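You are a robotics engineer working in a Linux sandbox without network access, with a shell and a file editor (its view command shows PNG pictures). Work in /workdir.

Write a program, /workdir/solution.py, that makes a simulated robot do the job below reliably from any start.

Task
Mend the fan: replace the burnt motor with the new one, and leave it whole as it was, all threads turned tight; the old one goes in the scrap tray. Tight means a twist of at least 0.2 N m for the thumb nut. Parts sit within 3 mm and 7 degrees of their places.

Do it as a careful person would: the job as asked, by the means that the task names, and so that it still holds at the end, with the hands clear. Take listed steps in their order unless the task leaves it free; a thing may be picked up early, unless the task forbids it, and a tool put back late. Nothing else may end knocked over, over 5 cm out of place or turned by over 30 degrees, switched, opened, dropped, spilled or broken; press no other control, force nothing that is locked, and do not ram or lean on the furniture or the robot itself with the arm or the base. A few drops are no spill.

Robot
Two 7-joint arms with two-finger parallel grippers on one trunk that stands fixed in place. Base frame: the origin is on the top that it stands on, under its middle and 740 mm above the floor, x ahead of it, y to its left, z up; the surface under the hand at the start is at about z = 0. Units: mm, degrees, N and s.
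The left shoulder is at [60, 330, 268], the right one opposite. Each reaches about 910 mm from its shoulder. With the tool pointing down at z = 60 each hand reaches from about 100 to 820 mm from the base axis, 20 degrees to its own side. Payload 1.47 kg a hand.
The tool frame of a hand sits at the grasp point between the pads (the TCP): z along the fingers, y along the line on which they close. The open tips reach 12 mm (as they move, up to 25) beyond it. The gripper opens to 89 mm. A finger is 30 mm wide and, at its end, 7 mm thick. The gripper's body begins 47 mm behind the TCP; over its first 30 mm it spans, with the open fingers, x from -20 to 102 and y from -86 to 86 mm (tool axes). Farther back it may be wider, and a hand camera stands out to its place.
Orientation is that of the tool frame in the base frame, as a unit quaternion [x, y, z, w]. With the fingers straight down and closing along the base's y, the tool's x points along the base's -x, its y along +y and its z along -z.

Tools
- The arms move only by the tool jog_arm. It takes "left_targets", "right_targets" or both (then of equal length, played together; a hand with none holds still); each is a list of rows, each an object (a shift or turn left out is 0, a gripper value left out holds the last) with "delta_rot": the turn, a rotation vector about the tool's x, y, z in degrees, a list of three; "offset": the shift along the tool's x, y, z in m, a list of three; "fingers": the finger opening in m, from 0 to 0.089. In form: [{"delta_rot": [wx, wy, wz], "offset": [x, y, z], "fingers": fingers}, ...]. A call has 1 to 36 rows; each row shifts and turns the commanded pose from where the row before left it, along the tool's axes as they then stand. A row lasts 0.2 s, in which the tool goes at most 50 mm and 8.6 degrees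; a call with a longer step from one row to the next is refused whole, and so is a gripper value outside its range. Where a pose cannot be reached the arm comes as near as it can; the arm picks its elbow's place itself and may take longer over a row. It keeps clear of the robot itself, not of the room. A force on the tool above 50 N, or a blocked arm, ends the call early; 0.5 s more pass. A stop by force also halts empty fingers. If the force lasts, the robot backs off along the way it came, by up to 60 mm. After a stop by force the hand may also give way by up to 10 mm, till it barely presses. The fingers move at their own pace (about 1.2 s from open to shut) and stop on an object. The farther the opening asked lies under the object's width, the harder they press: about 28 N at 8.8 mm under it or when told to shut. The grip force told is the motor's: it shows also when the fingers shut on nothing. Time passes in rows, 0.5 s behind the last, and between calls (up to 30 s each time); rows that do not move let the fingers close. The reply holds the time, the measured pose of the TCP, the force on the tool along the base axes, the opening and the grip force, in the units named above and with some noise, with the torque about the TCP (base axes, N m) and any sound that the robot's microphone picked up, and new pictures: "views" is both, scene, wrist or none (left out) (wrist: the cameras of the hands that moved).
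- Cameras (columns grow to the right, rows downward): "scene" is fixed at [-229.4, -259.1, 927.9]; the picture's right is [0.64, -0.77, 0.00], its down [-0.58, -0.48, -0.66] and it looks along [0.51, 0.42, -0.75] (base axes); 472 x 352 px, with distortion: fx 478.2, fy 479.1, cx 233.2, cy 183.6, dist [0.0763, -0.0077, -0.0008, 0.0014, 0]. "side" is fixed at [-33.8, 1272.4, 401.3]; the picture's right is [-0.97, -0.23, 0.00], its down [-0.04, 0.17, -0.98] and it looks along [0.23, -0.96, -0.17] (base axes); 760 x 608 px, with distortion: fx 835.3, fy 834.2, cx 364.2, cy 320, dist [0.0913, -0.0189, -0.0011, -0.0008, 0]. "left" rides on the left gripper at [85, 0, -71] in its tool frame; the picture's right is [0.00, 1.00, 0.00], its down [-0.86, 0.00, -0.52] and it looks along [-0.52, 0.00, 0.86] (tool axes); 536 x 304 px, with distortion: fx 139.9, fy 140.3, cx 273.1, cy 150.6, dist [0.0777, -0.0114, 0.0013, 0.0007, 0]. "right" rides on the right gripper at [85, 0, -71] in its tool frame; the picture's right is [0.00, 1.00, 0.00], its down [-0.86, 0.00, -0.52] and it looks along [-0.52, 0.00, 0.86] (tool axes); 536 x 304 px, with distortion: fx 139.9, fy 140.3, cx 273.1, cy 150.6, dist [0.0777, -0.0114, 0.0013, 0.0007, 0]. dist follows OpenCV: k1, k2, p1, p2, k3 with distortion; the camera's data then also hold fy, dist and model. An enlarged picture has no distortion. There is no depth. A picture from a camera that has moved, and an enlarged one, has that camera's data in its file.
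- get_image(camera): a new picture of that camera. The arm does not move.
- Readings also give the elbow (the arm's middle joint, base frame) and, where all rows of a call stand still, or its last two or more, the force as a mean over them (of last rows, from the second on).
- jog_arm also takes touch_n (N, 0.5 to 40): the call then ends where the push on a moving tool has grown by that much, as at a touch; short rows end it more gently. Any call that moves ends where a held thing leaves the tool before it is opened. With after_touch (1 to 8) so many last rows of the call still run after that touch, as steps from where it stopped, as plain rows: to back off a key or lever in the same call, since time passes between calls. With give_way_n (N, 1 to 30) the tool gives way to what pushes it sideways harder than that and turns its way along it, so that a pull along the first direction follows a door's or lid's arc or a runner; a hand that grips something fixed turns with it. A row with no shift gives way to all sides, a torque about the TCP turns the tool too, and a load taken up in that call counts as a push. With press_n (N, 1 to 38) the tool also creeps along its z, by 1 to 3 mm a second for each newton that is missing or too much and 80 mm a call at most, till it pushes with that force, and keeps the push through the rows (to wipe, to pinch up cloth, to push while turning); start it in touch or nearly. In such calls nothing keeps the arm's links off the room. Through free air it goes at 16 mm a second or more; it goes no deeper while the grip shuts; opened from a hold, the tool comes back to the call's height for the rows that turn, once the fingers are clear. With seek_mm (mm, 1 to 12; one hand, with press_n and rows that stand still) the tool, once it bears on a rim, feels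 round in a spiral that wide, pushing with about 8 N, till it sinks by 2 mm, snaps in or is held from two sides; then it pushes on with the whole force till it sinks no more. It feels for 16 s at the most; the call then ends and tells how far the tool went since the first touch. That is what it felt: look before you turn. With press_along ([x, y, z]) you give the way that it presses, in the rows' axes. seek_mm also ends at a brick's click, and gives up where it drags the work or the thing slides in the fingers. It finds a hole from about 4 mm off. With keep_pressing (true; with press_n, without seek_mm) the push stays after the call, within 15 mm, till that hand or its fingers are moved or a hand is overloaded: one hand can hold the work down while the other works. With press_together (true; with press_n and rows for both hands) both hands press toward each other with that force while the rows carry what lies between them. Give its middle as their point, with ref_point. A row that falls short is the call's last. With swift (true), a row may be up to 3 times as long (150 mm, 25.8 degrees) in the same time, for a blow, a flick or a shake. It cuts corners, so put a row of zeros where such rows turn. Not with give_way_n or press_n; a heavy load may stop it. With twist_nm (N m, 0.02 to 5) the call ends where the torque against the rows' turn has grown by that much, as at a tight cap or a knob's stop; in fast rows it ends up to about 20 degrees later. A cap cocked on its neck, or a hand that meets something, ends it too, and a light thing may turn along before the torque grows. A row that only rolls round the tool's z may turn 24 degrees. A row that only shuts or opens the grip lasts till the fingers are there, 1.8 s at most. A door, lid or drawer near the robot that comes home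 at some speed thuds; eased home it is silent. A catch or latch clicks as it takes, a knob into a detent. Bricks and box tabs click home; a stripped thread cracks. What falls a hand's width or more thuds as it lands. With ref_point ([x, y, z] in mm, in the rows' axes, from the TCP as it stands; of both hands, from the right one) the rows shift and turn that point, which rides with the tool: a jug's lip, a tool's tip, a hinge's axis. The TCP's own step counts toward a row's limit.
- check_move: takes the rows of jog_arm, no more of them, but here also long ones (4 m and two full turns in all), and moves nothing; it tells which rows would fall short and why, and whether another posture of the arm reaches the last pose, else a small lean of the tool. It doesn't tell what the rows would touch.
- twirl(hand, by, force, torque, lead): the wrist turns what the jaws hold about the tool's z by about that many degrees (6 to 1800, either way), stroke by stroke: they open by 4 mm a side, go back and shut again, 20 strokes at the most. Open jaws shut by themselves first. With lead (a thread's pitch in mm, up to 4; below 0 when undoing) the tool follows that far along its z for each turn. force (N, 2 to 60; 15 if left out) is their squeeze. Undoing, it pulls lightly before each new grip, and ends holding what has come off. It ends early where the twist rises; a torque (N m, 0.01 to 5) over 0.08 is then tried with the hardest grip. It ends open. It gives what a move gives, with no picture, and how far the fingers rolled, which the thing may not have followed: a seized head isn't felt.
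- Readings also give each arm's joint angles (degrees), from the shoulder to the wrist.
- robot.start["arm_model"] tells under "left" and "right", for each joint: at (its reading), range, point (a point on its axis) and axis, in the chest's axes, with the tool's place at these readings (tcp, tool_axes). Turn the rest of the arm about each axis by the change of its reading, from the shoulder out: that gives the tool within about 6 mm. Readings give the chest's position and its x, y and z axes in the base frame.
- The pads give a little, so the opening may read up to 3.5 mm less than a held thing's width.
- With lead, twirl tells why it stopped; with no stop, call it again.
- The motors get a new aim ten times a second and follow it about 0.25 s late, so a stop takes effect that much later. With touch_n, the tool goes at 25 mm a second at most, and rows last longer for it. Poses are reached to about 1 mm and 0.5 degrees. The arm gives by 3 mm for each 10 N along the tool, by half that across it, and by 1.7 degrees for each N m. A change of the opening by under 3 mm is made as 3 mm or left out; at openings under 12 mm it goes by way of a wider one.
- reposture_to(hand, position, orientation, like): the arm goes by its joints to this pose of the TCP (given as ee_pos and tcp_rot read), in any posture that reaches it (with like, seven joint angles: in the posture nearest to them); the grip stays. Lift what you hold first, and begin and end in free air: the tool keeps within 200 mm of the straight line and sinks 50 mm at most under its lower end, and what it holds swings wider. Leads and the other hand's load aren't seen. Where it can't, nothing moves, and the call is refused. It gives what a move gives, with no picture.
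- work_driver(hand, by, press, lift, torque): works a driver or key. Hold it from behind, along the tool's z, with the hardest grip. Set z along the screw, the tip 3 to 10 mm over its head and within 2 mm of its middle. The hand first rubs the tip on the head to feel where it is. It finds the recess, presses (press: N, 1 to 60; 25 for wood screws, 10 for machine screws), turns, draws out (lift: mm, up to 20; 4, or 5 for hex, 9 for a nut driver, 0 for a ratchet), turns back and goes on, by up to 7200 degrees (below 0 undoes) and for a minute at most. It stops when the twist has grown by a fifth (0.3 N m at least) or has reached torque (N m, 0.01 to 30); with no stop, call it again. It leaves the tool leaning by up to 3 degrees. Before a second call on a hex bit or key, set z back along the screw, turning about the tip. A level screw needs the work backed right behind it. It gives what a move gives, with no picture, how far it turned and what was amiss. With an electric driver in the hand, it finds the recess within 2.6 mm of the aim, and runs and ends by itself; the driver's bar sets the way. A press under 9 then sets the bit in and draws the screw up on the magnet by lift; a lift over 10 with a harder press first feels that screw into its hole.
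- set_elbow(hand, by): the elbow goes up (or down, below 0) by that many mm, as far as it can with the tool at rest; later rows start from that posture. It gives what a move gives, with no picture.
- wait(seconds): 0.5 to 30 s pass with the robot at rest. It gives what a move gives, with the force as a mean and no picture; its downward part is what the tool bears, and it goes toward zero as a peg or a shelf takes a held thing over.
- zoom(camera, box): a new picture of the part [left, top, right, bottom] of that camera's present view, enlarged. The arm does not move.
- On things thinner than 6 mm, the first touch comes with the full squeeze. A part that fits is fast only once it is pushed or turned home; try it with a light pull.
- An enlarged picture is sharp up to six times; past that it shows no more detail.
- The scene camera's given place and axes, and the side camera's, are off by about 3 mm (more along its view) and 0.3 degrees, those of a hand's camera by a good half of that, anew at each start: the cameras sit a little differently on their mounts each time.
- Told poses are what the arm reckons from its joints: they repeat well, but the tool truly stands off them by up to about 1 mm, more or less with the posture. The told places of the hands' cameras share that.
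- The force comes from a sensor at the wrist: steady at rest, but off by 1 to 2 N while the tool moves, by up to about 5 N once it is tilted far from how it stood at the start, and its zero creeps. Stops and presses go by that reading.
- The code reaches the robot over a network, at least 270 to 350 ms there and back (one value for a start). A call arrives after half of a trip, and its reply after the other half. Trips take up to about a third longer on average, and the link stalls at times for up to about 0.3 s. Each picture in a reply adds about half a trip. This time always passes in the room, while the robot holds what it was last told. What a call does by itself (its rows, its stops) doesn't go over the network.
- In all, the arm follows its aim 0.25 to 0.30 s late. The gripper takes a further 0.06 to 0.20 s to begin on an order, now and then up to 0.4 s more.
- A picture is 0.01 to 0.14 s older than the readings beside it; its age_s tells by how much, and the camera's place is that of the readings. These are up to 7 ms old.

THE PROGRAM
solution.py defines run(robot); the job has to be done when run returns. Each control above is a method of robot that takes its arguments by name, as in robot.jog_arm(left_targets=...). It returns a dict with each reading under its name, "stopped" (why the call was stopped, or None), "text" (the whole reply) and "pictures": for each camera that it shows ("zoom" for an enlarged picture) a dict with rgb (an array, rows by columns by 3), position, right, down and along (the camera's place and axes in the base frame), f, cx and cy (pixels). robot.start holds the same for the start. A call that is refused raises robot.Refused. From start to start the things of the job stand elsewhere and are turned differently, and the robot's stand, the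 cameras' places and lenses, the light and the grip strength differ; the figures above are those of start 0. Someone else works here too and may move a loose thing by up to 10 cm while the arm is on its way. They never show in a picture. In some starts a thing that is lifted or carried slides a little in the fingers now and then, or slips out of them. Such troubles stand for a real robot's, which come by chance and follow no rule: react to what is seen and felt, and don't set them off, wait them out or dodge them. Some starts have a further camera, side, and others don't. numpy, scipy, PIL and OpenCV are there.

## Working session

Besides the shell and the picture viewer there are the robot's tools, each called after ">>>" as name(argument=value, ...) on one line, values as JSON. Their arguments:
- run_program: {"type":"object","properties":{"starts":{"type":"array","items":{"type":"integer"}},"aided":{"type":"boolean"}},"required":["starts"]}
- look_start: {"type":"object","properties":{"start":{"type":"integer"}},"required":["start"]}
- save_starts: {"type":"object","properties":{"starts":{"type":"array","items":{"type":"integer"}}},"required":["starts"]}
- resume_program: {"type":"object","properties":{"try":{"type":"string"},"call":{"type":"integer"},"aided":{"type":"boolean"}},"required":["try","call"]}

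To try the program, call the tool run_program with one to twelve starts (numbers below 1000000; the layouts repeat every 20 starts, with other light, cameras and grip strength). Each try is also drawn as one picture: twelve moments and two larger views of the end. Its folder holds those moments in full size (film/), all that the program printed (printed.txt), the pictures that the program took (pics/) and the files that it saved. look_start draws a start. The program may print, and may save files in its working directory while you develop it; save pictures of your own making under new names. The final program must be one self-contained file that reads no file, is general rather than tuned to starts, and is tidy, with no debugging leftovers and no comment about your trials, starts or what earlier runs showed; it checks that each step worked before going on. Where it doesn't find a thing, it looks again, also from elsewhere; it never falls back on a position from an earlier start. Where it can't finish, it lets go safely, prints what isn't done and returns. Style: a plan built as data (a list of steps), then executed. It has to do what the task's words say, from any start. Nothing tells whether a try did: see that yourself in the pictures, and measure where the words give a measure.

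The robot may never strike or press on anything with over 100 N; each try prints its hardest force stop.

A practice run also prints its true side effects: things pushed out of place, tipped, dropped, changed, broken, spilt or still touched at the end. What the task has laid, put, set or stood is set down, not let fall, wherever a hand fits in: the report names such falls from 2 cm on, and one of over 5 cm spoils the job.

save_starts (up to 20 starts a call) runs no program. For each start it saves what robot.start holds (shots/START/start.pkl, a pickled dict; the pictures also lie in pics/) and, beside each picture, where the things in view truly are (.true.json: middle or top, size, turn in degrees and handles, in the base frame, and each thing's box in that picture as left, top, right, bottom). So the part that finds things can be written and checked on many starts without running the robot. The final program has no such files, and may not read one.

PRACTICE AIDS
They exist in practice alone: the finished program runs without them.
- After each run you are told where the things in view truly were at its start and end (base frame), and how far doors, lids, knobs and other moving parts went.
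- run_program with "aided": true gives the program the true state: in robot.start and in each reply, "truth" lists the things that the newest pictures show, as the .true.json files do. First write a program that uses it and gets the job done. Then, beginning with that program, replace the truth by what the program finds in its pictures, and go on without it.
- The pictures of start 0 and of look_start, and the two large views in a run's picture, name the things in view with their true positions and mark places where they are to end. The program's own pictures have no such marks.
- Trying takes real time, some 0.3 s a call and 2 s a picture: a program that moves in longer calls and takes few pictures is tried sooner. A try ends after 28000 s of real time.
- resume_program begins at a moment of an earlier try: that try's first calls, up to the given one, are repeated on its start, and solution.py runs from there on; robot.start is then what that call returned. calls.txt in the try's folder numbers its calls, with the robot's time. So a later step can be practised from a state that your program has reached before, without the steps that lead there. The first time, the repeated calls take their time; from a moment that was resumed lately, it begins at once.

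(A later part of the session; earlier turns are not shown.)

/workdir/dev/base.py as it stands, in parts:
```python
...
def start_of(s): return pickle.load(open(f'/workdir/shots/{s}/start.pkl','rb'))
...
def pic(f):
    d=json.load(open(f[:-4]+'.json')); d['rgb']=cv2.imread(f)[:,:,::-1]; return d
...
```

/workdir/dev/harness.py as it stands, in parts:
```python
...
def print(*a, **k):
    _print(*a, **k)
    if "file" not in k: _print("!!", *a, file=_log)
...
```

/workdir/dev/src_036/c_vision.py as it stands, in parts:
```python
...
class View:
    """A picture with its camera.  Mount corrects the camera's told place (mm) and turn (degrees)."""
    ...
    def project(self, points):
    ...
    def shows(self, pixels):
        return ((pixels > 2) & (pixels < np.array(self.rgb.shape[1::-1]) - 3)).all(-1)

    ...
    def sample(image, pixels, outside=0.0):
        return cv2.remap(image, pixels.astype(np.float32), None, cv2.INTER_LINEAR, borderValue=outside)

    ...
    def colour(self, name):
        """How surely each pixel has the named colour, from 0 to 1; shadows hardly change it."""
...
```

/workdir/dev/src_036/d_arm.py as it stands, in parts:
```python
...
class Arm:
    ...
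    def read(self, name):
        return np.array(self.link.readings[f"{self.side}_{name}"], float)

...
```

```bash
cd /workdir; cat dev/base.py; cat dev/harness.py; ls runs/036_start28 runs/036_start28/pics | head -80; cat /tmp/lf.py
```

```text
import pickle, sys, glob, time, json, os
for f in sorted(glob.glob('/workdir/src/[a-f]_*.py')): exec(compile(open(f).read(), f, 'exec'))
np.set_printoptions(precision=2, suppress=True, linewidth=200)
_src=open('/workdir/dev/dims.py').read()
exec(_src[_src.index('def L(n)'):])
def start_of(s): return pickle.load(open(f'/workdir/shots/{s}/start.pkl','rb'))
def truth_of(s):
    out={}
    for f in glob.glob(f'/workdir/shots/{s}/pics/*.true.json'):
        d=json.load(open(f))
        for t in (d if isinstance(d,list) else d['things']): out.setdefault(t['name'],t)
    return out
def pics_of(run):
    """call number -> picture dict"""
    run='/workdir/runs/'+run
    calls=[int(l.split()[0]) for l in open(run+'/calls.txt') if l.split()[-1] in('zoom','get_image')]
    files=sorted((f for f in glob.glob(run+'/pics/*.png') if not os.path.basename(f).startswith('000')),key=lambda f:int(os.path.basename(f).split('_')[0]))
    if int(os.path.basename(run)[:3])<=24:
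        for k in [int(l.split(']')[0][3:]) for l in open(run+'/log.txt') if 'REFUSED' in l]: calls=[c+(c>=k) for c in calls]
    if len(calls)!=len(files): print('pictures',len(calls),len(files))
    return dict(zip(calls,files))
def pic(f):
    d=json.load(open(f[:-4]+'.json')); d['rgb']=cv2.imread(f)[:,:,::-1]; return d
def view_of(P,r):
    v=View(pic(P[r['n']]),fingers=[(gripper(r['opening']),Pose(*r['tool']))]); v.camera=Pose(*r['camera']); v.eye=v.camera.t; v.file=P[r['n']]; return v
def fits_of(run):
    P=pics_of(run); out=[]
    for r in pickle.load(open(f'/workdir/runs/{run}/fits.pkl','rb')):
        if r['who']=='calibrate': continue
        r['P']=P; r['run']=run; r['n']=r['views'][0]['n']; out.append(r)
    return out
def load_fit(r):
    return [view_of(r['P'],v) for v in r['views']],globals()[r['shape']],Pose(*r['guess']),Pose(*r['pose']),[(globals()[s],Pose(t,R)) for s,t,R in r['others'] if s]
def restore(job,st):
    for k,(p,seat,place,tight) in st['things'].items():
        t=job.things[k]; t.pose=p and Pose(*p); t.seat=seat and Pose(*seat); t.place=place
    job.room.low,job.room.high=st['low'],st['high']
    for a,m in zip(job.arms,st['mounts']): a.mount=m
def bare_job(n=0):
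    class R:
        class Refused(Exception): pass
        start=start_of(n%20)
    return Job(R())


# ===== development harness (not part of the final program) =====
import pickle as _pk, time as _tm, sys as _sys, os as _os
np.set_printoptions(precision=1, suppress=True, linewidth=220)
cv2.setNumThreads(1)
_log = open("log.txt", "w", buffering=1); _S = dict(n=0, truth={}, job=None, t0=_tm.time(), fits=[], pic=0)
def _say(*a): print(*a, file=_log)
def _p(p): return f"{p.t} y{p.yaw:.1f}" + (f" l{p.lean:.1f}" if p.lean > .3 else "")
_TN = {"frame": "fan frame", "tray": "scrap tray", "bridge": "motor bridge", "first nut": "thumb nut", "second nut": "thumb nut", "wheel": "fan wheel", "guard": "fan guard"}
def _vs(thing, pose):
    ts = _S["truth"].get(_TN.get(thing.name, thing.name))
    if not ts: return ""
    out = []
    for t in ts:
        off = {"new motor": (-14, 0, 0), "burnt motor": (-14, 0, 0), "fan wheel": (-0.6, 1.2, 0)}.get(t["name"], (0, 0, 0))
        tp = upright(*t["centre"][:2], t["foot_top_z"][0], t["yaw"] + 90) * Pose(off)
        out.append((np.linalg.norm(pose.t - tp.t), f" ERR {pose.t - tp.t} {wrap(pose.yaw - tp.yaw, max(thing.shape.period, 1)):.1f} tilt {t['tilt']}"))
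    return min(out)[1]
_call = Link.call
def _logged(self, control, **kw):
    try: r = _call(self, control, **kw)
    except Trouble as e:
        _say(f"  [{_S['n']}] REFUSED {control} {e} {[(k, np.round(v, 2).tolist()) for k, v in kw.items() if k in ('position', 'orientation', 'like')]} {kw.get('hand')} at {[self.readings[s + '_joint angles'] for s in ('left', 'right')]}"); raise
    _S["n"] += 1
    if r.get("pictures") and r.get("truth") is not None:
        _S["truth"] = {}
        for t in r["truth"]: _S["truth"].setdefault(t["name"], []).append(t)
    if control in ("zoom", "get_image"):
        _S["pic"] = _S["n"]; return r
    if control == "check_move":
        if "every row" not in r["text"]: _say(f"  [{_S['n']}] check_move {r['text']}")
        return r
    side = kw.get("hand") or ("left" if "left_targets" in kw else "right")
    g = lambda k: np.array(self.readings[f"{side}_{k}"], float)
    R = Rotation.from_quat(g("tcp_rot")).as_matrix()
    rows = kw.get(side + "_targets", [])
    opts = {k: v for k, v in kw.items() if k not in (side + "_targets", "hand", "position", "orientation", "like")}
    if "like" in kw and np.abs(np.array(kw["like"]) - g("joint angles")).max() > 3: opts["LIKE"] = np.array(kw["like"]).round().astype(int).tolist()
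    fing = [row["fingers"] for row in rows if "fingers" in row]
    extra = [l for l in r["text"].split("\n") if not l.startswith(("left_", "right_", "chest", "time_s", "head pan", "stopped in row", "stops so far")) and "joints allow" not in l]
    _say(f"  [{_S['n']}] t={self.readings['time_s']:.0f} {side[0]} {control[:4]}{len(rows) or ''} {opts or ''}{fing or ''} p={g('ee_pos')} y{np.degrees(np.arctan2(R[1,0],R[0,0])):.0f} l{180-Pose(R=R).lean:.1f} F={g('contact_force')} T={g('ft_torque')[2]:.2f} w={g('grip_width')} g={g('gripper_force')} j={g('joint angles').round().astype(int)} {(r['stopped'] or '').replace('the force on the tool changed by as much as was asked', 'TOUCH').split('; the commanded')[0][:140]} {' | '.join(extra)[:160]}")
    return r
Link.call = _logged
_look = Arm.look
def _looked(self, *a, **k):
    v = _look(self, *a, **k); v.n = _S["n"]; v.opening = round(self.opening); v.truth = _S["truth"]; return v
Arm.look = _looked
_names = {id(v): k for k, v in globals().items() if isinstance(v, Shape)}
def _vw(v): return dict(n=v.n, camera=(v.camera.t, v.camera.R), opening=v.opening, tool=(v.fingers[0][1].t, v.fingers[0][1].R))
_fit = fit
def fit(views, shape, guess, play, others=(), axes=np.eye(3)):
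    pose, score = _fit(views, shape, guess, play, others, axes)
    who = _sys._getframe(1).f_code.co_name
    if who == "examine": return pose, score
    job = _S["job"]; cands = [t for t in job.things.values() if t.shape is shape]
    thing = min(cands, key=lambda t: np.linalg.norm(t.pose.t - guess.t) if t.pose and t.place != "hand" else 0 if t.place == "hand" and guess.t[2] > 100 else 999)
    _say(f"    fit {who} #{views[0].n} {thing.name} s={score:.2f} like={likeness(views[0], shape, pose):.2f} {_p(pose)} d={(pose.t - guess.t) @ axes} {guess.turn_to(pose)}{_vs(thing, pose)}")
    _S["fits"].append(dict(views=[_vw(v) for v in views], who=who, shape=_names[id(shape)], guess=(guess.t, guess.R), pose=(pose.t, pose.R), play=list(play), axes=axes, score=score,
        others=[(_names.get(id(s)), p.t, p.R) for s, p in others], truth=views[0].truth))
    return pose, score
def _state(job):
    return dict(things={k: (t.pose and (t.pose.t, t.pose.R), t.seat and (t.seat.t, t.seat.R), t.place, t.tight) for k, t in job.things.items()},
                mounts=[a.mount for a in job.arms], low=job.room.low, high=job.room.high)
_look_round = Finder.look_round
def _looked_round(self, point, margin):
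    views = _look_round(self, point, margin); _say(f"    look_round {point} {margin:.0f} {[v.n for v in views]}")
    _S.setdefault("rounds", []).append(dict(views=[_vw(v) for v in views], point=point, margin=margin, state=_state(_S["job"]), truth=[v.truth for v in views], part=_S.get("hunted")))
    _pk.dump(_S["rounds"], open("rounds.pkl", "wb")); return views
Finder.look_round = _looked_round
_hunt = Finder.hunt
def _hunted(self, part):
    _S["hunted"] = part.name; _say(f"    hunt {part.name} last {_p(part.pose)}"); t0 = _tm.process_time()
    _hunt(self, part); _say(f"    found {part.name} {part.place} {_p(part.pose)} mid {part.pose(part.shape.middle)} cpu {_tm.process_time() - t0:.0f} TRUE {[(t['centre'], t['tilt']) for t in _S['truth'].get(_TN.get(part.name, part.name), [])]}")
Finder.hunt = _hunted
_best_grip = Room.best_grip
def _gripped(self, part, *a, **k):
    r = _best_grip(self, part, *a, **k)
    if _sys._getframe(1).f_code.co_name == "reach": _say(f"    grip {part.name} cost {r[0]:.1f}", r[1] and f"{r[1].side} makeshift {r[2].makeshift} short {r[2].short:.1f} tool {_p(r[2].tool(part.pose))}")
    return r
Room.best_grip = _gripped
_rise = Job.rise
def _risen(self, arm):
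    part = arm.load; key = part and (part.name, _S["step"])
    if part and key in _S.get("drops", {}) and arm.pose.t[2] < 150:
        h, dx, dy = _S["drops"].pop(key); _say(f"    TEST DROP {key} {h} {dx} {dy}")
        arm.move(arm.aim.raised(h), step=4); arm.move(arm.aim.shifted([dx, dy, 0]), step=4)
        arm.jog([{"fingers": (arm.grip.width + 8) / 1000}, {}, {}, {"fingers": 0}, {}])
    _rise(self, arm)
Job.rise = _risen
_calibrate = calibrate
def calibrate(*a):
    m, p = _calibrate(*a); _say("    mount", m.round(2).tolist(), _p(p), _vs(_S["job"].frame, p)); return m, p
_search = Chart.search
def _searched(self, shape, *a, **k):
    r = _search(self, shape, *a, **k); _say("    search", [k for k, v in globals().items() if v is shape], [(round(s, 2), p.t[:2].round().tolist(), round(p.yaw)) for s, p in r]); return r
Chart.search = _searched
_carry_out = Job.carry_out
def _carried(self, step, names):
    if _S["job"] is None and globals().get("DROPS"): _S["drops"] = DROPS(self)
    _S["job"] = self; _S["step"] = step.__name__
    _say(f"== {step.__name__} {names} call {_S['n']} real {_tm.time() - _S['t0']:.0f} cpu {_tm.process_time():.0f}")
    try: return _carry_out(self, step, names)
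    finally:
        _pk.dump(_S["fits"], open("fits.pkl", "wb"))
        _pk.dump(_state(self), open(f"state_{_S['n']:04d}.pkl", "wb"))
Job.carry_out = _carried
_print = print
def print(*a, **k):
    _print(*a, **k)
    if "file" not in k: _print("!!", *a, file=_log)
if globals().get("STEPS"): PLAN = PLAN[:STEPS]
runs/036_start28:
calls.txt
film
film.png
fits.pkl
log.txt
pics
printed.txt
solution.py
state_0011.pkl
state_0030.pkl
state_0061.pkl

runs/036_start28/pics:
000_left.json
000_left.png
000_right.json
000_right.png
000_scene.json
000_scene.png
000_side.json
000_side.png
008_left.json
008_left.png
010_right.json
010_right.png
011_zoom.json
011_zoom.png
012_zoom.json
012_zoom.png
013_zoom.json
013_zoom.png
020_zoom.json
020_zoom.png
021_zoom.json
021_zoom.png
024_zoom.json
024_zoom.png
025_zoom.json
025_zoom.png
033_zoom.json
033_zoom.png
034_zoom.json
034_zoom.png
037_zoom.json
037_zoom.png
038_zoom.json
038_zoom.png
043_zoom.json
043_zoom.png
062_zoom.json
062_zoom.png
exec(open('/workdir/dev/base.py').read())
for run in sorted(glob.glob('/workdir/runs/03[34]_*')+glob.glob('/workdir/runs/029_*')+glob.glob('/workdir/runs/021_start16')):
    n=int(run.split('start')[1]); fs=sorted(glob.glob(run+'/pics/0[0-2]*_left.png')+glob.glob(run+'/pics/0[0-2]*_right.png')); fs=[f for f in fs if '/000_' not in f][:2]
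    if len(fs)<2: continue
    ch=Chart([View(pic(f)) for f in fs],(-100,-700),(640,800),3)
    r=ch.search(LEAFLET); T=truth_pose({'truth':list(truth_of(n).values())},'leaflet')
    print(os.path.basename(run),round(r[0][0],2),(r[0][1].t-T.t)[:2].round(),round(wrap(r[0][1].yaw-T.yaw),1),'true yaw',round(T.yaw),'second',round(r[1][0],2))
```

```bash
cd /workdir; cut -c1-220 runs/036_start28/log.txt | head -70; cat > /tmp/a.py <<'E'
exec(open('/workdir/dev/base.py').read())
run='/workdir/runs/036_start28'
vs=[View(pic(run+'/pics/'+f)) for f in ('008_left.png','010_right.png')]
ims=[]
for v in vs:
    ims.append(np.vstack([v.rgb[:,:,::-1],np.dstack([v.colour('mat')*255]*3)]))
cv2.imwrite('/workdir/pics/m.png',cv2.resize(np.hstack(ims),None,fx=1.4,fy=1.4))
print(pickle.load(open(run+'/state_0061.pkl','rb')))
E
python /tmp/a.py
```

```text
== survey ['leaflet', 'tray', 'frame', 'new motor'] call 0 real 0 cpu 1
  [1] t=1 l jog_1  p=[359.  156.4 380.3] y180 l0.0 F=[ 0.  -0.1 -0.3] T=0.00 w=88.8 g=0.1 j=[  62  -27  -23  116  -10   90 -139]  
  [2] t=2 r jog_2  p=[ 420.9 -190.1  380.4] y180 l0.3 F=[ 0.4 -0.7  0.1] T=0.00 w=88.8 g=0.1 j=[  82  -28  -46  108  -19   91 -140]  
  [3] t=5 l repo  p=[402.2 255.8 391.4] y-85 l1.3 F=[ 0.1 -0.4 -0.3] T=0.00 w=88.8 g=0.1 j=[ 18 -24  -4 114  -2  90 -70]  
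  [4] t=7 l repo  p=[424.8 370.1 379.4] y10 l0.3 F=[-0.1 -0.1 -0.5] T=0.01 w=88.8 g=0.1 j=[-24 -21  14 112   5  88  -2]  
  [5] t=10 r repo  p=[ 417.9 -284.6  410.6] y85 l3.4 F=[ 0.4 -0.1  0. ] T=0.00 w=88.8 g=0.0 j=[ 28 -24 -15 110  -7  90 -71]  
  [6] t=12 r repo  p=[ 425.3 -370.   379.2] y-10 l0.0 F=[-0.1 -0.5 -0.3] T=0.00 w=88.8 g=0.1 j=[-24 -21  14 112   5  88  -1]  
    search ['LEAFLET'] [(0.74, [464.0, 13.0], 18), (0.51, [110.0, -368.0], -90), (0.47, [167.0, 265.0], 42)]
    search ['TRAY'] [(0.56, [248.0, -350.0], -3), (0.33, [251.0, -254.0], 3), (0.31, [335.0, -305.0], -87)]
    fit confirm #9 tray s=0.67 like=0.65 [ 240.3 -350.8    0. ] y0.2 d=[-7.7 -0.8  0. ] [0.  0.  3.2] ERR [ 0.3 -0.8  0. ] 0.2 tilt 0
    search ['FRAME'] [(0.78, [227.0, -353.0], 0), (0.6, [185.0, 13.0], 3), (0.5, [521.0, -104.0], 21)]
    fit confirm #10 frame s=0.79 like=0.50 [183.5   9.6   0. ] y0.0 d=[-1.5 -3.4  0. ] [ 0.  0. -3.]
    search ['NEW_MOTOR'] [(0.7, [227.0, 223.0], -59), (0.49, [74.0, -371.0], -28), (0.44, [110.0, -332.0], -74)]
    fit confirm #11 new motor s=0.92 like=0.73 [222.7 220.2  -0. ] y-60.6 d=[-4.3 -2.8 -0. ] [ 0.  0. -2.] ERR [ 1.3 -2.2 -0. ] 1.4 tilt 0
== calibrate ['frame'] call 11 real 17 cpu 2
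  [12] t=19 r repo  p=[ 472.2 -438.3  363.9] y-38 l11.5 F=[-0.2 -0.5  0. ] T=-0.01 w=88.8 g=0.0 j=[ 35 -10 -50 101   3  89  24]  
  [13] t=21 r repo {'LIKE': [100, 0, -119, 90, 0, 90, 50]} p=[ 504.6 -485.4  391.6] y-69 l0.2 F=[ 0.1 -0.3  0. ] T=0.00 w=88.8 g=0.0 j=[  86    0 -105   90    0   90   50]  
  [14] t=23 l repo  p=[368.8 139.2 304.4] y20 l0.4 F=[ 0.1  0.  -0.3] T=0.01 w=88.8 g=0.1 j=[ 14 -24  15 127   6  76  45]  
  [15] t=25 l repo  p=[183.3   9.6 230. ] y30 l0.2 F=[-0.3 -0.4 -0.3] T=0.00 w=88.8 g=0.1 j=[ 50 -26  17 140   8  65  92]  
    fit confirm #16 frame s=0.94 like=0.58 [182.1  10.9   0. ] y-0.0 d=[-1.4  1.3  0. ] [ 0.  0. -0.] ERR [2.1 0.9 0. ] -0.0 tilt 0
  [18] t=31 l repo  p=[183.1   9.4 229.7] y-150 l0.1 F=[ 0.2 -0.1 -0.3] T=0.01 w=88.8 g=0.0 j=[ 53 -26  14 140   7  64 -87]  
    fit confirm #19 frame s=0.90 like=0.51 [178.9   9.6   0. ] y-0.0 d=[-3.2 -1.3  0. ] [ 0.  0. -0.] ERR [-1.1 -0.4  0. ] -0.0 tilt 0
    fit calibrate #17 frame s=0.74 like=0.57 [182.   10.9   0. ] y-0.0 d=[3.1 1.3 0. ] [0. 0. 0.] ERR [2.  0.9 0. ] -0.0 tilt 0
    fit calibrate #20 frame s=0.70 like=0.52 [178.9   9.6   0. ] y-0.0 d=[0.  0.1 0. ] [ 0.  0. -0.] ERR [-1.1 -0.4  0. ] -0.0 tilt 0
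    mount [-0.01, 1.07, 0.99, -0.05, -0.04, -0.02] [180.5  10.3   0. ] y-0.0  ERR [0.5 0.3 0. ] -0.0 tilt 0
  [21] t=34 l repo  p=[183.5  10.1 380.1] y-150 l0.2 F=[ 0.  -0.2 -0.2] T=0.00 w=88.8 g=0.0 j=[ 52 -26  12 116   5  89 -87]  
  [22] t=37 l repo  p=[417.4 122.2 369. ] y-49 l12.5 F=[ 0.  -0.3 -0.1] T=0.00 w=88.8 g=0.1 j=[ 73 -12 -44 103   4  90 -19]  
  [23] t=39 l repo {'LIKE': [100, 0, -104, 90, 0, 90, 50]} p=[530.1 363.5 391.8] y54 l0.2 F=[ 0.2  0.  -0.4] T=-0.01 w=88.8 g=0.1 j=[ 91   0 -95  90   0  90  50]  
  [24] t=42 r repo {'LIKE': [78, -11, -53, 114, 0, 77, 60]} p=[ 445.  -144.1  285.4] y-34 l9.3 F=[ 0.1 -0.2  0.2] T=-0.01 w=88.8 g=0.1 j=[ 74 -10 -49 114   1  77  59]  
  [25] t=44 r repo  p=[180.3  10.1 229.6] y0 l0.3 F=[ 0.1 -0.3 -0.2] T=0.00 w=88.8 g=0.0 j=[ 68 -21   3 138   1  64  70]  
    fit confirm #26 frame s=0.91 like=0.60 [182.1   9.9   0. ] y0.0 d=[ 1.6 -0.4  0. ] [0. 0. 0.] ERR [ 2.1 -0.1  0. ] 0.0 tilt 0
  [28] t=50 r repo  p=[180.1  10.3 230.1] y180 l0.0 F=[ 0.1 -0.4 -0.1] T=-0.01 w=88.8 g=0.1 j=[  70  -21    0  138    0   64 -110]  
    fit confirm #29 frame s=0.81 like=0.70 [176.5   9.    0. ] y0.1 d=[-5.6 -0.9  0. ] [0.  0.  0.1] ERR [-3.5 -1.   0. ] 0.1 tilt 0
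    fit calibrate #27 frame s=0.68 like=0.62 [182.1   9.7   0. ] y0.0 d=[5.6 0.7 0. ] [-0.  -0.  -0.1] ERR [ 2.1 -0.3  0. ] 0.0 tilt 0
    fit calibrate #30 frame s=0.68 like=0.71 [176.5   9.4   0. ] y0.0 d=[-0.   0.4  0. ] [-0.  -0.  -0.1] ERR [-3.5 -0.6  0. ] 0.0 tilt 0
    mount [0.27, 1.04, 3.5, -0.02, 0.04, 0.02] [179.3   9.6   0.1] y0.1  ERR [-0.7 -0.4  0.1] 0.1 tilt 0
== take_off ['guard'] call 30 real 54 cpu 5
  [31] t=55 r repo  p=[ 196.5 -103.3  198.1] y148 l31.5 F=[-0.3 -0.3  0.4] T=-0.04 w=88.8 g=0.2 j=[   8  -27   28  145   32   86 -131]  
  [32] t=58 r repo {'LIKE': [-55, -32, 56, 153, 65, 108, -153]} p=[ 252.7 -116.2  200.5] y120 l63.2 F=[-0.4 -0.3  0.6] T=-0.08 w=88.8 g=0.1 j=[ -50  -29   52  153   64  105 -151]  
  [33] t=60 r jog_2 [0.0] p=[ 252.6 -116.1  200.4] y120 l63.1 F=[-0.4 -0.5  0.4] T=-0.09 w=0.0 g=22.0 j=[ -50  -29   51  153   64  104 -151]  
    fit confirm #34 frame s=0.92 like=0.39 [179.7   9.    0.1] y0.1 d=[ 0.4 -0.5  0. ] [-0. -0. -0.] ERR [-0.3 -1.   0.1] 0.1 tilt 0
  [35] t=63 r jog_6  p=[ 250.6 -111.5   66.2] y120 l63.2 F=[ 0.  -0.2  0.7] T=-0.04 w=0.0 g=23.2 j=[ -55   20   63  156   51   56 -155]  
  [36] t=66 r jog_11 {'touch_n': 5} p=[228.9 -75.7  37.9] y120 l63.2 F=[-0.3 -0.3  0.7] T=-0.06 w=0.0 g=22.7 j=[ -46   30   61  157   56   43 -158]  
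  [37] t=68 r jog_9 {'touch_n': 3} p=[229.1 -75.7  30.5] y120 l63.2 F=[-0.1 -0.5  0.8] T=-0.08 w=0.0 g=22.7 j=[ -44   32   59  157   56   41 -159] stopped in row 7 (right hand): TOUCH 
  [38] t=70 r jog_3  p=[229.2 -75.8  30.3] y120 l63.7 F=[-0.1 -7.  21.5] T=-0.08 w=0.0 g=22.0 j=[ -44   33   58  156   55   41 -159]  
  [39] t=71 r jog_1  p=[229.2 -75.9  30.1] y120 l63.9 F=[ 0.  -7.5 29.2] T=-0.09 w=0.0 g=21.7 j=[ -44   33   58  156   55   42 -159]  
  [40] t=72 r jog_1  p=[229.2 -76.   30.1] y120 l64.2 F=[ 0.8 -5.7 32.5] T=-0.10 w=0.0 g=22.0 j=[ -44   33   58  156   55   42 -159]  
  [41] t=73 r jog_1  p=[229.2 -76.1  30. ] y121 l64.4 F=[ 1.1 -2.2 31.3] T=-0.10 w=0.0 g=22.1 j=[ -44   33   58  156   55   42 -159]  
  [42] t=74 r jog_1  p=[229.2 -76.1  30. ] y121 l64.4 F=[ 0.7 -1.8 31.3] T=-0.12 w=0.0 g=22.0 j=[ -44   33   58  156   55   42 -159]  
    grip guard cost 5.6 left makeshift False short 0.0 tool [179.7   9.  136.4] y53.5 l180.0
  [43] t=77 l repo {'LIKE': [81, -14, -47, 103, -1, 90, -29]} p=[413.9 115.4 368.7] y-64 l9.7 F=[ 0.2  0.1 -0.4] T=0.01 w=88.8 g=0.0 j=[ 77 -12 -44 103   0  90 -31]  
  [44] t=80 l repo  p=[179.2   9.  379.8] y-180 l0.1 F=[ 0.2 -0.2 -0.3] T=0.01 w=88.8 g=0.1 j=[  69  -25    1  116    0   89 -110]  
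  [45] t=82 l repo  p=[179.6   9.3 204.9] y-180 l0.1 F=[ 0.2  0.1 -0.2] T=0.01 w=88.8 g=0.1 j=[  68  -23    1  144    1   60 -111]  
  [46] t=83 l jog_2 [0.044] p=[179.5   9.3 205.1] y-180 l0.1 F=[ 0.1  0.1 -0.2] T=0.01 w=44.0 g=0.2 j=[  68  -24    1  144    1   60 -111]  
    fit confirm #48 frame s=0.90 like=0.41 [180.9  10.1   0.1] y0.0 d=[1.2 1.1 0. ] [-0.  -0.  -0.1] ERR [0.9 0.1 0.1] 0.0 tilt 0
  [49] t=86 l jog_1  p=[181.2  10.3 171. ] y180 l0.1 F=[ 0.3 -0.1 -0.1] T=0.01 w=44.0 g=0.1 j=[  68  -21    1  148    0   53 -111]  
  [50] t=88 l jog_9 {'touch_n': 6} p=[180.9  10.2 136.2] y180 l0.1 F=[-0.1  0.   0.1] T=0.01 w=44.0 g=0.0 j=[  68  -17    2  151    0   46 -111]  
  [51] t=89 l jog_1  p=[181.   10.  136.6] y180 l0.1 F=[-0.1  0.   0. ] T=0.01 w=44.0 g=0.1 j=[  68  -17    2  151    0   46 -111]  
  [52] t=91 l jog_2 [0.0] p=[181.    9.9 136.6] y180 l0.2 F=[-0.1 -0.9  0.1] T=0.01 w=32.0 g=27.8 j=[  68  -17    2  151    0   46 -111]  
  [53] t=95 l jog_15  p=[180.7  10.5 158.3] y180 l0.1 F=[ 0.1 -0.1 -0.4] T=0.00 w=32.0 g=28.1 j=[  68  -20    2  149    1   51 -111]  heard: pop
  [54] t=97 l jog_4 {'touch_n': 12} p=[181.1  10.3 170.5] y180 l0.1 F=[ 0.3  0.  -0.6] T=0.01 w=32.0 g=27.7 j=[  68  -21    2  148    1   53 -111]  
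  [55] t=98 l jog_2  p=[180.8  10.2 205. ] y180 l0.1 F=[ 0.  -0.1 -0.4] T=0.00 w=32.0 g=28.2 j=[  68  -24    2  144    1   60 -112]  
  [56] t=100 r jog_5  p=[228.9 -75.5  40.2] y120 l63.1 F=[-0.1 -0.4  0.5] T=-0.06 w=0.0 g=22.7 j=[ -46   29   62  157   57   43 -158]  
  [57] t=102 r jog_4  p=[ 250.7 -111.4   66.3] y120 l63.1 F=[-0.7  0.   0.5] T=-0.10 w=0.0 g=22.6 j=[ -56   19   64  156   52   56 -155]  
  [58] t=104 r jog_5  p=[ 252.7 -116.7  200.6] y120 l62.9 F=[ 0.  -0.5  0.7] T=-0.04 w=0.0 g=22.5 j=[ -54  -31   54  153   64  107 -152]  
!! Beginning a step again: the guard cannot be brought to its place
  [59] t=108 r jog_2 [0.014] p=[ 252.8 -116.7  200.5] y120 l63.1 F=[-0.1 -0.2  0.7] T=-0.04 w=14.0 g=0.1 j=[ -54  -31   54  153   64  107 -152]  
  [60] t=109 r jog_3 {'touch_n': 12} p=[ 253.5 -117.2  212.4] y120 l63.1 F=[-0.4 -0.3  0.3] T=-0.08 w=14.0 g=0.0 j=[ -53  -32   52  152   64  109 -151]  
  [61] t=110 r jog_1  p=[ 253.4 -117.3  212.2] y120 l63.1 F=[-0.2 -0.6  0.3] T=-0.07 w=14.0 g=0.2 j=[ -53  -32   52  152   64  109 -151]  
!! Beginning a step again: the guard cannot be brought to its place
{'things': {'frame': ((array([180.9 ,  10.09,   0.06]), array([[ 1., -0., -0.],
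       [ 0.,  1., -0.],
       [ 0.,  0.,  1.]])), None, 'table', False), 'tray': ((array([ 240.31, -350.85,    0.  ]), array([[ 1., -0.,  0.],
       [ 0.,  1.,  0.],
       [ 0.,  0.,  1.]])), None, 'table', False), 'leaflet': ((array([464.,  13.,   0.]), array([[ 0.95, -0.31,  0.  ],
       [ 0.31,  0.95,  0.  ],
       [ 0.  ,  0.  ,  1.  ]])), None, 'table', False), 'new motor': ((array([222.69, 220.2 ,  -0.  ]), array([[ 0.49,  0.87,  0.  ],
       [-0.87,  0.49,  0.  ],
       [ 0.  ,  0.  ,  1.  ]])), (array([0., 0., 6.]), array([[1., 0., 0.],
       [0., 1., 0.],
       [0., 0., 1.]])), 'table', False), 'burnt motor': ((array([180.9 ,  10.09,   6.06]), array([[ 1., -0., -0.],
       [ 0.,  1., -0.],
       [ 0.,  0.,  1.]])), (array([0., 0., 6.]), array([[1., 0., 0.],
       [0., 1., 0.],
       [0., 0., 1.]])), 'fan', False), 'grommet': ((array([180.9 ,  10.09,  38.06]), array([[ 1., -0., -0.],
       [ 0.,  1., -0.],
       [ 0.,  0.,  1.]])), (array([ 0.,  0., 38.]), array([[1., 0., 0.],
       [0., 1., 0.],
       [0., 0., 1.]])), 'fan', False), 'bridge': ((array([180.9 ,  10.09,  40.06]), array([[ 1., -0., -0.],
       [ 0.,  1., -0.],
       [ 0.,  0.,  1.]])), (array([ 0.,  0., 40.]), array([[1., 0., 0.],
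       [0., 1., 0.],
       [0., 0., 1.]])), 'fan', False), 'first nut': ((array([180.92, -43.91,  52.06]), array([[ 1., -0., -0.],
       [ 0.,  1., -0.],
       [ 0.,  0.,  1.]])), (array([  0., -54.,  52.]), array([[1., 0., 0.],
       [0., 1., 0.],
       [0., 0., 1.]])), 'fan', False), 'second nut': ((array([180.88,  64.09,  52.07]), array([[ 1., -0., -0.],
       [ 0.,  1., -0.],
       [ 0.,  0.,  1.]])), (array([ 0., 54., 52.]), array([[1., 0., 0.],
       [0., 1., 0.],
       [0., 0., 1.]])), 'fan', False), 'wheel': ((array([180.9 ,  10.09,  70.06]), array([[ 1., -0., -0.],
       [ 0.,  1., -0.],
       [ 0.,  0.,  1.]])), (array([ 0.,  0., 70.]), array([[1., 0., 0.],
       [0., 1., 0.],
       [0., 0., 1.]])), 'fan', False), 'guard': ((array([180.89,  10.09,  98.06]), array([[ 1., -0., -0.],
       [ 0.,  1., -0.],
       [ 0.,  0.,  1.]])), (array([ 0.,  0., 98.]), array([[1., 0., 0.],
       [0., 1., 0.],
       [0., 0., 1.]])), 'hand', True)}, 'mounts': [array([-0.01,  1.07,  0.99, -0.05, -0.04, -0.02]), array([ 0.27,  1.04,  3.5 , -0.02,  0.04,  0.02])], 'low': array([-600., -635.,    0.]), 'high': array([ 641.,  514., 2000.])}[ WARN:0@0.439] global loadsave.cpp:1063 imwrite_ Unsupported depth image for selected encoder is fallbacked to CV_8U.
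```

View /workdir/pics/m.png

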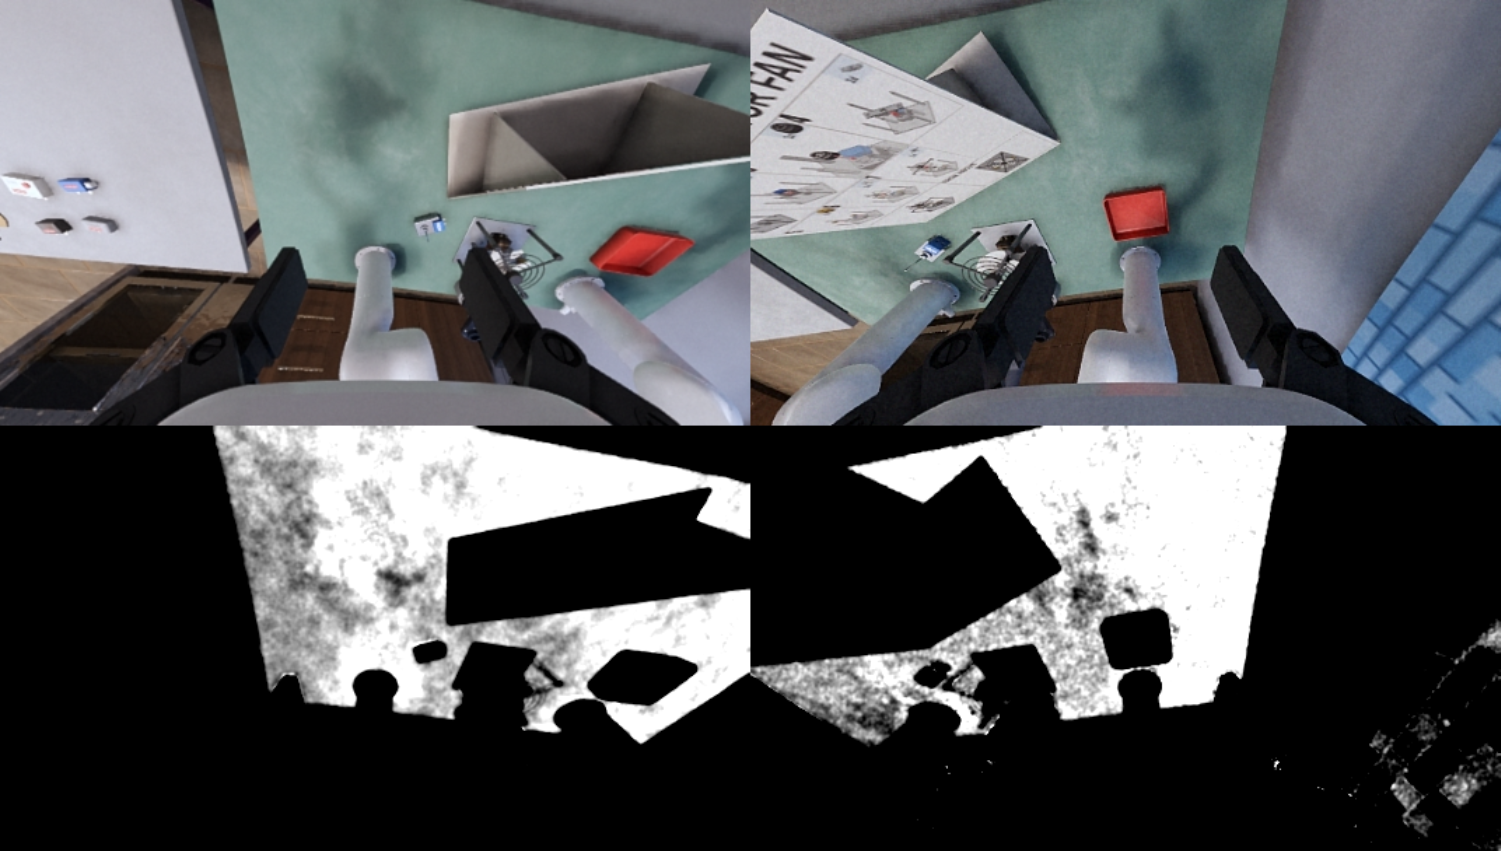

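```bash
cd /workdir; cat > /tmp/a.py <<'E'
exec(open('/workdir/dev/base.py').read())
rows=[]
ss=[int(os.path.basename(d)) for d in glob.glob('/workdir/shots/*')]
def stats(p):
    v=View(p)
    L=np.log(cv2.GaussianBlur(v.rgb,(0,0),0.8)+8)
    g=np.array([[x,y,0] for x in range(100,600,10) for y in range(-500,500,10)],float)
    px=v.project(g); px=px[v.shows(px)]
    s=v.sample(L,px[None])[0]
    gr=2*s[:,1]-s[:,0]-s[:,2]
    return s,gr
items=[(s,side,start_of(s)['pictures'][side]) for s in sorted(ss) for side in('left','right')]
for run in sorted(glob.glob('/workdir/runs/036*')):
    n=int(run.split('start')[1])
    if n>19: items+=[(n,side,pic(run+f'/pics/000_{side}.png')) for side in ('left','right')]
for s,side,p in items:
    L,gr=stats(p)
    m=gr>max(0.08,np.percentile(gr,60)*0.6)
    n=gr<0.5*np.median(gr[m])
    print(s,side,len(gr),'mat share %.2f'%m.mean(),'green pct',np.percentile(gr[m],[10,50,90]),'g-r',np.percentile((L[:,1]-L[:,0])[m],[10,50,90]),'g-b',np.percentile((L[:,1]-L[:,2])[m],[10,50,90]),'others',np.percentile(gr[n],[10,50,90]) if n.any() else '')
E
python /tmp/a.py
```

```text
0 left 2261 mat share 0.46 green pct [0.31 0.34 0.37] g-r [0.24 0.26 0.3 ] g-b [0.06 0.08 0.09] others [0.02 0.03 0.04]
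0 right 3052 mat share 0.66 green pct [0.29 0.34 0.39] g-r [0.21 0.29 0.34] g-b [0.03 0.07 0.09] others [0.03 0.04 0.06]
1 left 2118 mat share 0.44 green pct [0.32 0.35 0.38] g-r [0.17 0.19 0.21] g-b [0.14 0.16 0.18] others [0.03 0.04 0.06]
1 right 3141 mat share 0.43 green pct [0.29 0.33 0.36] g-r [0.15 0.24 0.29] g-b [0.04 0.09 0.15] others [0.01 0.03 0.04]
2 left 3945 mat share 0.42 green pct [0.28 0.34 0.39] g-r [0.12 0.18 0.28] g-b [0.09 0.15 0.18] others [0.   0.04 0.07]
2 right 3436 mat share 0.45 green pct [0.3  0.36 0.39] g-r [0.17 0.22 0.31] g-b [0.05 0.12 0.15] others [-0.01  0.05  0.07]
3 left 4667 mat share 0.64 green pct [0.28 0.31 0.34] g-r [0.22 0.25 0.31] g-b [0.   0.06 0.09] others [-1.09  0.01  0.03]
3 right 4443 mat share 0.61 green pct [0.25 0.28 0.31] g-r [0.19 0.22 0.28] g-b [0.01 0.06 0.09] others [-0.82 -0.01  0.01]
4 left 2223 mat share 0.53 green pct [0.3  0.33 0.37] g-r [0.2  0.23 0.28] g-b [0.08 0.1  0.12] others [0.01 0.03 0.04]
4 right 3059 mat share 0.64 green pct [0.31 0.33 0.36] g-r [0.21 0.27 0.33] g-b [0.01 0.07 0.11] others [0.02 0.04 0.05]
5 left 3086 mat share 0.48 green pct [0.31 0.34 0.37] g-r [0.14 0.17 0.2 ] g-b [0.16 0.17 0.18] others [-0.01  0.03  0.05]
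5 right 3793 mat share 0.47 green pct [0.32 0.36 0.4 ] g-r [0.19 0.23 0.29] g-b [0.1  0.13 0.15] others [-0.01  0.05  0.07]
6 left 3722 mat share 0.68 green pct [0.28 0.31 0.34] g-r [0.19 0.22 0.32] g-b [-0.01  0.09  0.11] others [-0.03  0.    0.02]
6 right 2310 mat share 0.54 green pct [0.21 0.25 0.29] g-r [0.14 0.18 0.33] g-b [-0.04  0.06  0.09] others [-0.05 -0.03 -0.02]
7 left 3701 mat share 0.62 green pct [0.29 0.33 0.36] g-r [0.18 0.21 0.3 ] g-b [0.04 0.11 0.14] others [-0.03  0.02  0.04]
7 right 3749 mat share 0.55 green pct [0.3  0.32 0.35] g-r [0.2  0.24 0.31] g-b [0.02 0.08 0.12] others [-0.17  0.02  0.03]
8 left 4280 mat share 0.61 green pct [0.27 0.3  0.33] g-r [0.15 0.18 0.25] g-b [0.07 0.11 0.13] others [-1.1  -0.    0.02]
8 right 3105 mat share 0.47 green pct [0.27 0.3  0.34] g-r [0.18 0.23 0.3 ] g-b [0.04 0.07 0.09] others [-0.01  0.01  0.02]
9 left 3638 mat share 0.67 green pct [0.32 0.36 0.4 ] g-r [0.21 0.24 0.33] g-b [0.06 0.11 0.13] others [-0.02  0.04  0.06]
9 right 4107 mat share 0.67 green pct [0.31 0.34 0.37] g-r [0.22 0.25 0.33] g-b [0.03 0.08 0.11] others [-0.8   0.03  0.05]
10 left 2532 mat share 0.49 green pct [0.32 0.35 0.39] g-r [0.23 0.27 0.32] g-b [0.05 0.09 0.11] others [0.03 0.05 0.06]
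10 right 3645 mat share 0.52 green pct [0.31 0.33 0.36] g-r [0.21 0.28 0.33] g-b [0.01 0.05 0.12] others [-0.01  0.03  0.04]
11 left 3496 mat share 0.50 green pct [0.31 0.34 0.37] g-r [0.19 0.22 0.28] g-b [0.07 0.11 0.14] others [-0.01  0.01  0.03]
11 right 3782 mat share 0.45 green pct [0.34 0.36 0.4 ] g-r [0.22 0.28 0.32] g-b [0.06 0.08 0.13] others [0.02 0.04 0.06]
12 left 3470 mat share 0.55 green pct [0.31 0.33 0.37] g-r [0.19 0.22 0.28] g-b [0.07 0.11 0.14] others [-0.    0.04  0.05]
12 right 3799 mat share 0.58 green pct [0.27 0.31 0.34] g-r [0.17 0.2  0.26] g-b [0.05 0.09 0.14] others [-0.45  0.02  0.04]
13 left 4555 mat share 0.59 green pct [0.25 0.3  0.34] g-r [0.16 0.19 0.28] g-b [0.04 0.09 0.14] others [-1.07  0.01  0.04]
13 right 2886 mat share 0.52 green pct [0.29 0.32 0.35] g-r [0.19 0.27 0.31] g-b [0.02 0.05 0.12] others [0.   0.03 0.04]
14 left 3931 mat share 0.53 green pct [0.28 0.31 0.34] g-r [0.16 0.18 0.21] g-b [0.11 0.13 0.15] others [-0.    0.01  0.03]
14 right 2921 mat share 0.47 green pct [0.29 0.33 0.36] g-r [0.22 0.25 0.29] g-b [0.04 0.08 0.09] others [-0.01  0.04  0.05]
15 left 4108 mat share 0.57 green pct [0.32 0.36 0.39] g-r [0.23 0.26 0.31] g-b [0.06 0.1  0.12] others [-0.95  0.05  0.07]
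15 right 3859 mat share 0.58 green pct [0.3  0.33 0.36] g-r [0.19 0.22 0.28] g-b [0.06 0.11 0.13] others [-0.8   0.02  0.04]
16 left 2951 mat share 0.64 green pct [0.28 0.3  0.33] g-r [0.16 0.2  0.27] g-b [0.05 0.11 0.13] others [-0.01  0.01  0.03]
16 right 3098 mat share 0.67 green pct [0.29 0.32 0.35] g-r [0.21 0.28 0.33] g-b [0.   0.04 0.1 ] others [0.01 0.04 0.05]
17 left 3829 mat share 0.54 green pct [0.34 0.37 0.4 ] g-r [0.27 0.29 0.34] g-b [0.02 0.08 0.1 ] others [0.02 0.05 0.07]
17 right 4102 mat share 0.52 green pct [0.27 0.31 0.33] g-r [0.16 0.18 0.26] g-b [0.05 0.12 0.15] others [-0.85  0.01  0.03]
18 left 4059 mat share 0.66 green pct [0.28 0.33 0.37] g-r [0.17 0.2  0.29] g-b [0.06 0.12 0.15] others [-0.89  0.04  0.06]
18 right 4064 mat share 0.62 green pct [0.23 0.29 0.33] g-r [0.13 0.16 0.25] g-b [0.06 0.11 0.15] others [-0.76  0.    0.02]
19 left 3781 mat share 0.40 green pct [0.27 0.31 0.34] g-r [0.19 0.21 0.32] g-b [0.01 0.09 0.12] others [-0.03  0.01  0.02]
19 right 3873 mat share 0.44 green pct [0.3  0.34 0.36] g-r [0.23 0.27 0.33] g-b [0.01 0.06 0.09] others [-0.48  0.04  0.06]
1000 left 2532 mat share 0.50 green pct [0.28 0.3  0.33] g-r [0.13 0.16 0.21] g-b [0.12 0.14 0.16] others [-0.01 -0.    0.01]
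1000 right 2966 mat share 0.63 green pct [0.26 0.3  0.34] g-r [0.13 0.21 0.26] g-b [0.07 0.09 0.14] others [-0.02 -0.01  0.01]
1001 left 2708 mat share 0.41 green pct [0.31 0.35 0.38] g-r [0.22 0.25 0.27] g-b [0.08 0.1  0.11] others [0.02 0.04 0.05]
1001 right 3868 mat share 0.50 green pct [0.3  0.36 0.4 ] g-r [0.23 0.29 0.35] g-b [0.03 0.07 0.1 ] others [-0.02  0.06  0.08]
1002 left 3065 mat share 0.26 green pct [0.25 0.28 0.31] g-r [0.15 0.18 0.21] g-b [0.08 0.1  0.12] others [-0.03 -0.01  0.01]
1002 right 2897 mat share 0.49 green pct [0.22 0.27 0.3 ] g-r [0.17 0.22 0.29] g-b [0.01 0.05 0.07] others [-0.07 -0.01 -0.01]
1003 left 3041 mat share 0.59 green pct [0.31 0.35 0.39] g-r [0.2  0.23 0.3 ] g-b [0.06 0.11 0.14] others [0.05 0.06 0.07]
1003 right 3342 mat share 0.52 green pct [0.27 0.32 0.36] g-r [0.19 0.22 0.31] g-b [0.04 0.08 0.11] others [-0.54  0.05  0.06]
1004 left 2924 mat share 0.60 green pct [0.33 0.36 0.39] g-r [0.22 0.25 0.31] g-b [0.07 0.11 0.12] others [0.03 0.04 0.06]
1004 right 2952 mat share 0.62 green pct [0.31 0.35 0.39] g-r [0.24 0.3  0.36] g-b [0.02 0.05 0.09] others [0.01 0.03 0.04]
1005 left 2820 mat share 0.52 green pct [0.3  0.32 0.35] g-r [0.2  0.22 0.24] g-b [0.09 0.11 0.11] others [-0.    0.02  0.05]
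1005 right 3677 mat share 0.46 green pct [0.32 0.34 0.38] g-r [0.2  0.23 0.29] g-b [0.08 0.12 0.13] others [-0.01  0.04  0.06]
1006 left 3884 mat share 0.68 green pct [0.33 0.36 0.39] g-r [0.26 0.29 0.35] g-b [0.03 0.07 0.08] others [-0.98  0.05  0.08]
1006 right 3810 mat share 0.64 green pct [0.31 0.36 0.39] g-r [0.23 0.27 0.33] g-b [0.04 0.08 0.09] others [-0.66  0.06  0.08]
1007 left 3345 mat share 0.61 green pct [0.29 0.33 0.36] g-r [0.14 0.17 0.21] g-b [0.14 0.16 0.17] others [-0.02  0.    0.02]
1007 right 2975 mat share 0.49 green pct [0.29 0.32 0.36] g-r [0.18 0.22 0.26] g-b [0.09 0.11 0.12] others [-0.01  0.    0.01]
1008 left 4148 mat share 0.62 green pct [0.25 0.3  0.34] g-r [0.15 0.18 0.27] g-b [0.06 0.1  0.13] others [-0.99  0.02  0.03]
1008 right 4200 mat share 0.52 green pct [0.24 0.29 0.34] g-r [0.17 0.2  0.28] g-b [0.04 0.07 0.09] others [-0.73  0.02  0.04]
1009 left 4216 mat share 0.67 green pct [0.22 0.27 0.32] g-r [0.16 0.21 0.3 ] g-b [0.01 0.05 0.09] others [-1.07 -0.    0.01]
1009 right 4057 mat share 0.66 green pct [0.24 0.3  0.34] g-r [0.21 0.26 0.35] g-b [-0.02  0.01  0.05] others [-0.74  0.03  0.04]
1010 left 4599 mat share 0.60 green pct [0.26 0.29 0.32] g-r [0.15 0.19 0.27] g-b [0.03 0.09 0.14] others [-1.05 -0.    0.01]
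1010 right 4647 mat share 0.59 green pct [0.25 0.29 0.32] g-r [0.16 0.21 0.27] g-b [0.03 0.07 0.13] others [-0.97  0.    0.02]
1011 left 2332 mat share 0.44 green pct [0.27 0.32 0.35] g-r [0.14 0.17 0.2 ] g-b [0.11 0.14 0.17] others [0.01 0.02 0.03]
1011 right 3940 mat share 0.48 green pct [0.24 0.29 0.33] g-r [0.14 0.2  0.25] g-b [0.07 0.1  0.12] others [-0.08  0.01  0.02]
1012 left 2960 mat share 0.51 green pct [0.3  0.33 0.37] g-r [0.13 0.15 0.18] g-b [0.16 0.18 0.2 ] others [0.01 0.03 0.06]
1012 right 2885 mat share 0.49 green pct [0.31 0.34 0.39] g-r [0.2  0.24 0.3 ] g-b [0.07 0.1  0.13] others [0.02 0.04 0.06]
1013 left 3447 mat share 0.54 green pct [0.33 0.36 0.4 ] g-r [0.19 0.22 0.28] g-b [0.1  0.14 0.15] others [0.03 0.05 0.07]
1013 right 4628 mat share 0.62 green pct [0.31 0.34 0.38] g-r [0.22 0.26 0.31] g-b [0.05 0.08 0.11] others [-1.01  0.04  0.06]
1014 left 3779 mat share 0.52 green pct [0.33 0.36 0.39] g-r [0.25 0.28 0.32] g-b [0.04 0.08 0.1 ] others [0.04 0.05 0.07]
1014 right 2898 mat share 0.46 green pct [0.27 0.31 0.35] g-r [0.21 0.25 0.3 ] g-b [0.01 0.06 0.08] others [-0.    0.02  0.03]
1015 left 3269 mat share 0.55 green pct [0.31 0.34 0.37] g-r [0.17 0.2  0.22] g-b [0.14 0.15 0.16] others [0.04 0.05 0.07]
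1015 right 3263 mat share 0.55 green pct [0.26 0.31 0.36] g-r [0.19 0.22 0.26] g-b [0.07 0.09 0.11] others [0.01 0.04 0.06]
1016 left 3797 mat share 0.66 green pct [0.25 0.29 0.32] g-r [0.2  0.24 0.3 ] g-b [0.01 0.05 0.07] others [-0.97 -0.    0.02]
1016 right 3012 mat share 0.66 green pct [0.25 0.29 0.32] g-r [0.17 0.23 0.28] g-b [0.03 0.06 0.09] others [-0.01  0.01  0.02]
1017 left 3981 mat share 0.53 green pct [0.3  0.33 0.36] g-r [0.17 0.2  0.26] g-b [0.06 0.13 0.15] others [-0.13  0.02  0.04]
1017 right 4191 mat share 0.52 green pct [0.31 0.34 0.37] g-r [0.18 0.21 0.29] g-b [0.05 0.13 0.16] others [-0.71  0.04  0.05]
1018 left 3975 mat share 0.66 green pct [0.29 0.32 0.35] g-r [0.17 0.2  0.29] g-b [0.03 0.11 0.15] others [-1.07  0.01  0.03]
1018 right 4202 mat share 0.62 green pct [0.26 0.29 0.31] g-r [0.09 0.11 0.2 ] g-b [0.09 0.17 0.2 ] others [-0.86 -0.01  0.  ]
1019 left 2972 mat share 0.17 green pct [0.3  0.33 0.37] g-r [0.16 0.19 0.32] g-b [0.04 0.15 0.16] others [0.02 0.03 0.05]
1019 right 4452 mat share 0.48 green pct [0.31 0.36 0.39] g-r [0.19 0.23 0.3 ] g-b [0.06 0.11 0.15] others [-0.45  0.07  0.08]
24 left 2068 mat share 0.49 green pct [0.3  0.33 0.36] g-r [0.25 0.28 0.35] g-b [0.   0.04 0.06] others [-0.    0.01  0.03]
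24 right 3743 mat share 0.65 green pct [0.34 0.36 0.4 ] g-r [0.25 0.31 0.36] g-b [0.02 0.06 0.11] others [-1.01  0.06  0.08]
26 left 3921 mat share 0.68 green pct [0.26 0.3  0.33] g-r [0.2  0.24 0.34] g-b [-0.03  0.06  0.09] others [-1.04  0.01  0.02]
26 right 3678 mat share 0.63 green pct [0.26 0.3  0.33] g-r [0.2  0.24 0.34] g-b [-0.03  0.06  0.09] others [-0.72  0.02  0.03]
28 left 4096 mat share 0.60 green pct [0.18 0.22 0.26] g-r [0.15 0.19 0.27] g-b [-0.02  0.02  0.05] others [-1.03 -0.05 -0.02]
28 right 3157 mat share 0.46 green pct [0.19 0.24 0.29] g-r [0.15 0.21 0.28] g-b [-0.01  0.03  0.06] others [-0.06 -0.03 -0.01]
32 left 3479 mat share 0.54 green pct [0.27 0.32 0.35] g-r [0.15 0.18 0.26] g-b [0.08 0.13 0.17] others [0.   0.03 0.04]
32 right 3966 mat share 0.59 green pct [0.25 0.31 0.35] g-r [0.15 0.18 0.28] g-b [0.05 0.09 0.16] others [-0.85  0.03  0.05]
35 left 3495 mat share 0.55 green pct [0.33 0.36 0.4 ] g-r [0.23 0.26 0.29] g-b [0.08 0.11 0.12] others [0.02 0.06 0.09]
35 right 3836 mat share 0.57 green pct [0.33 0.36 0.39] g-r [0.21 0.23 0.29] g-b [0.09 0.13 0.15] others [-0.7   0.06  0.08]
```

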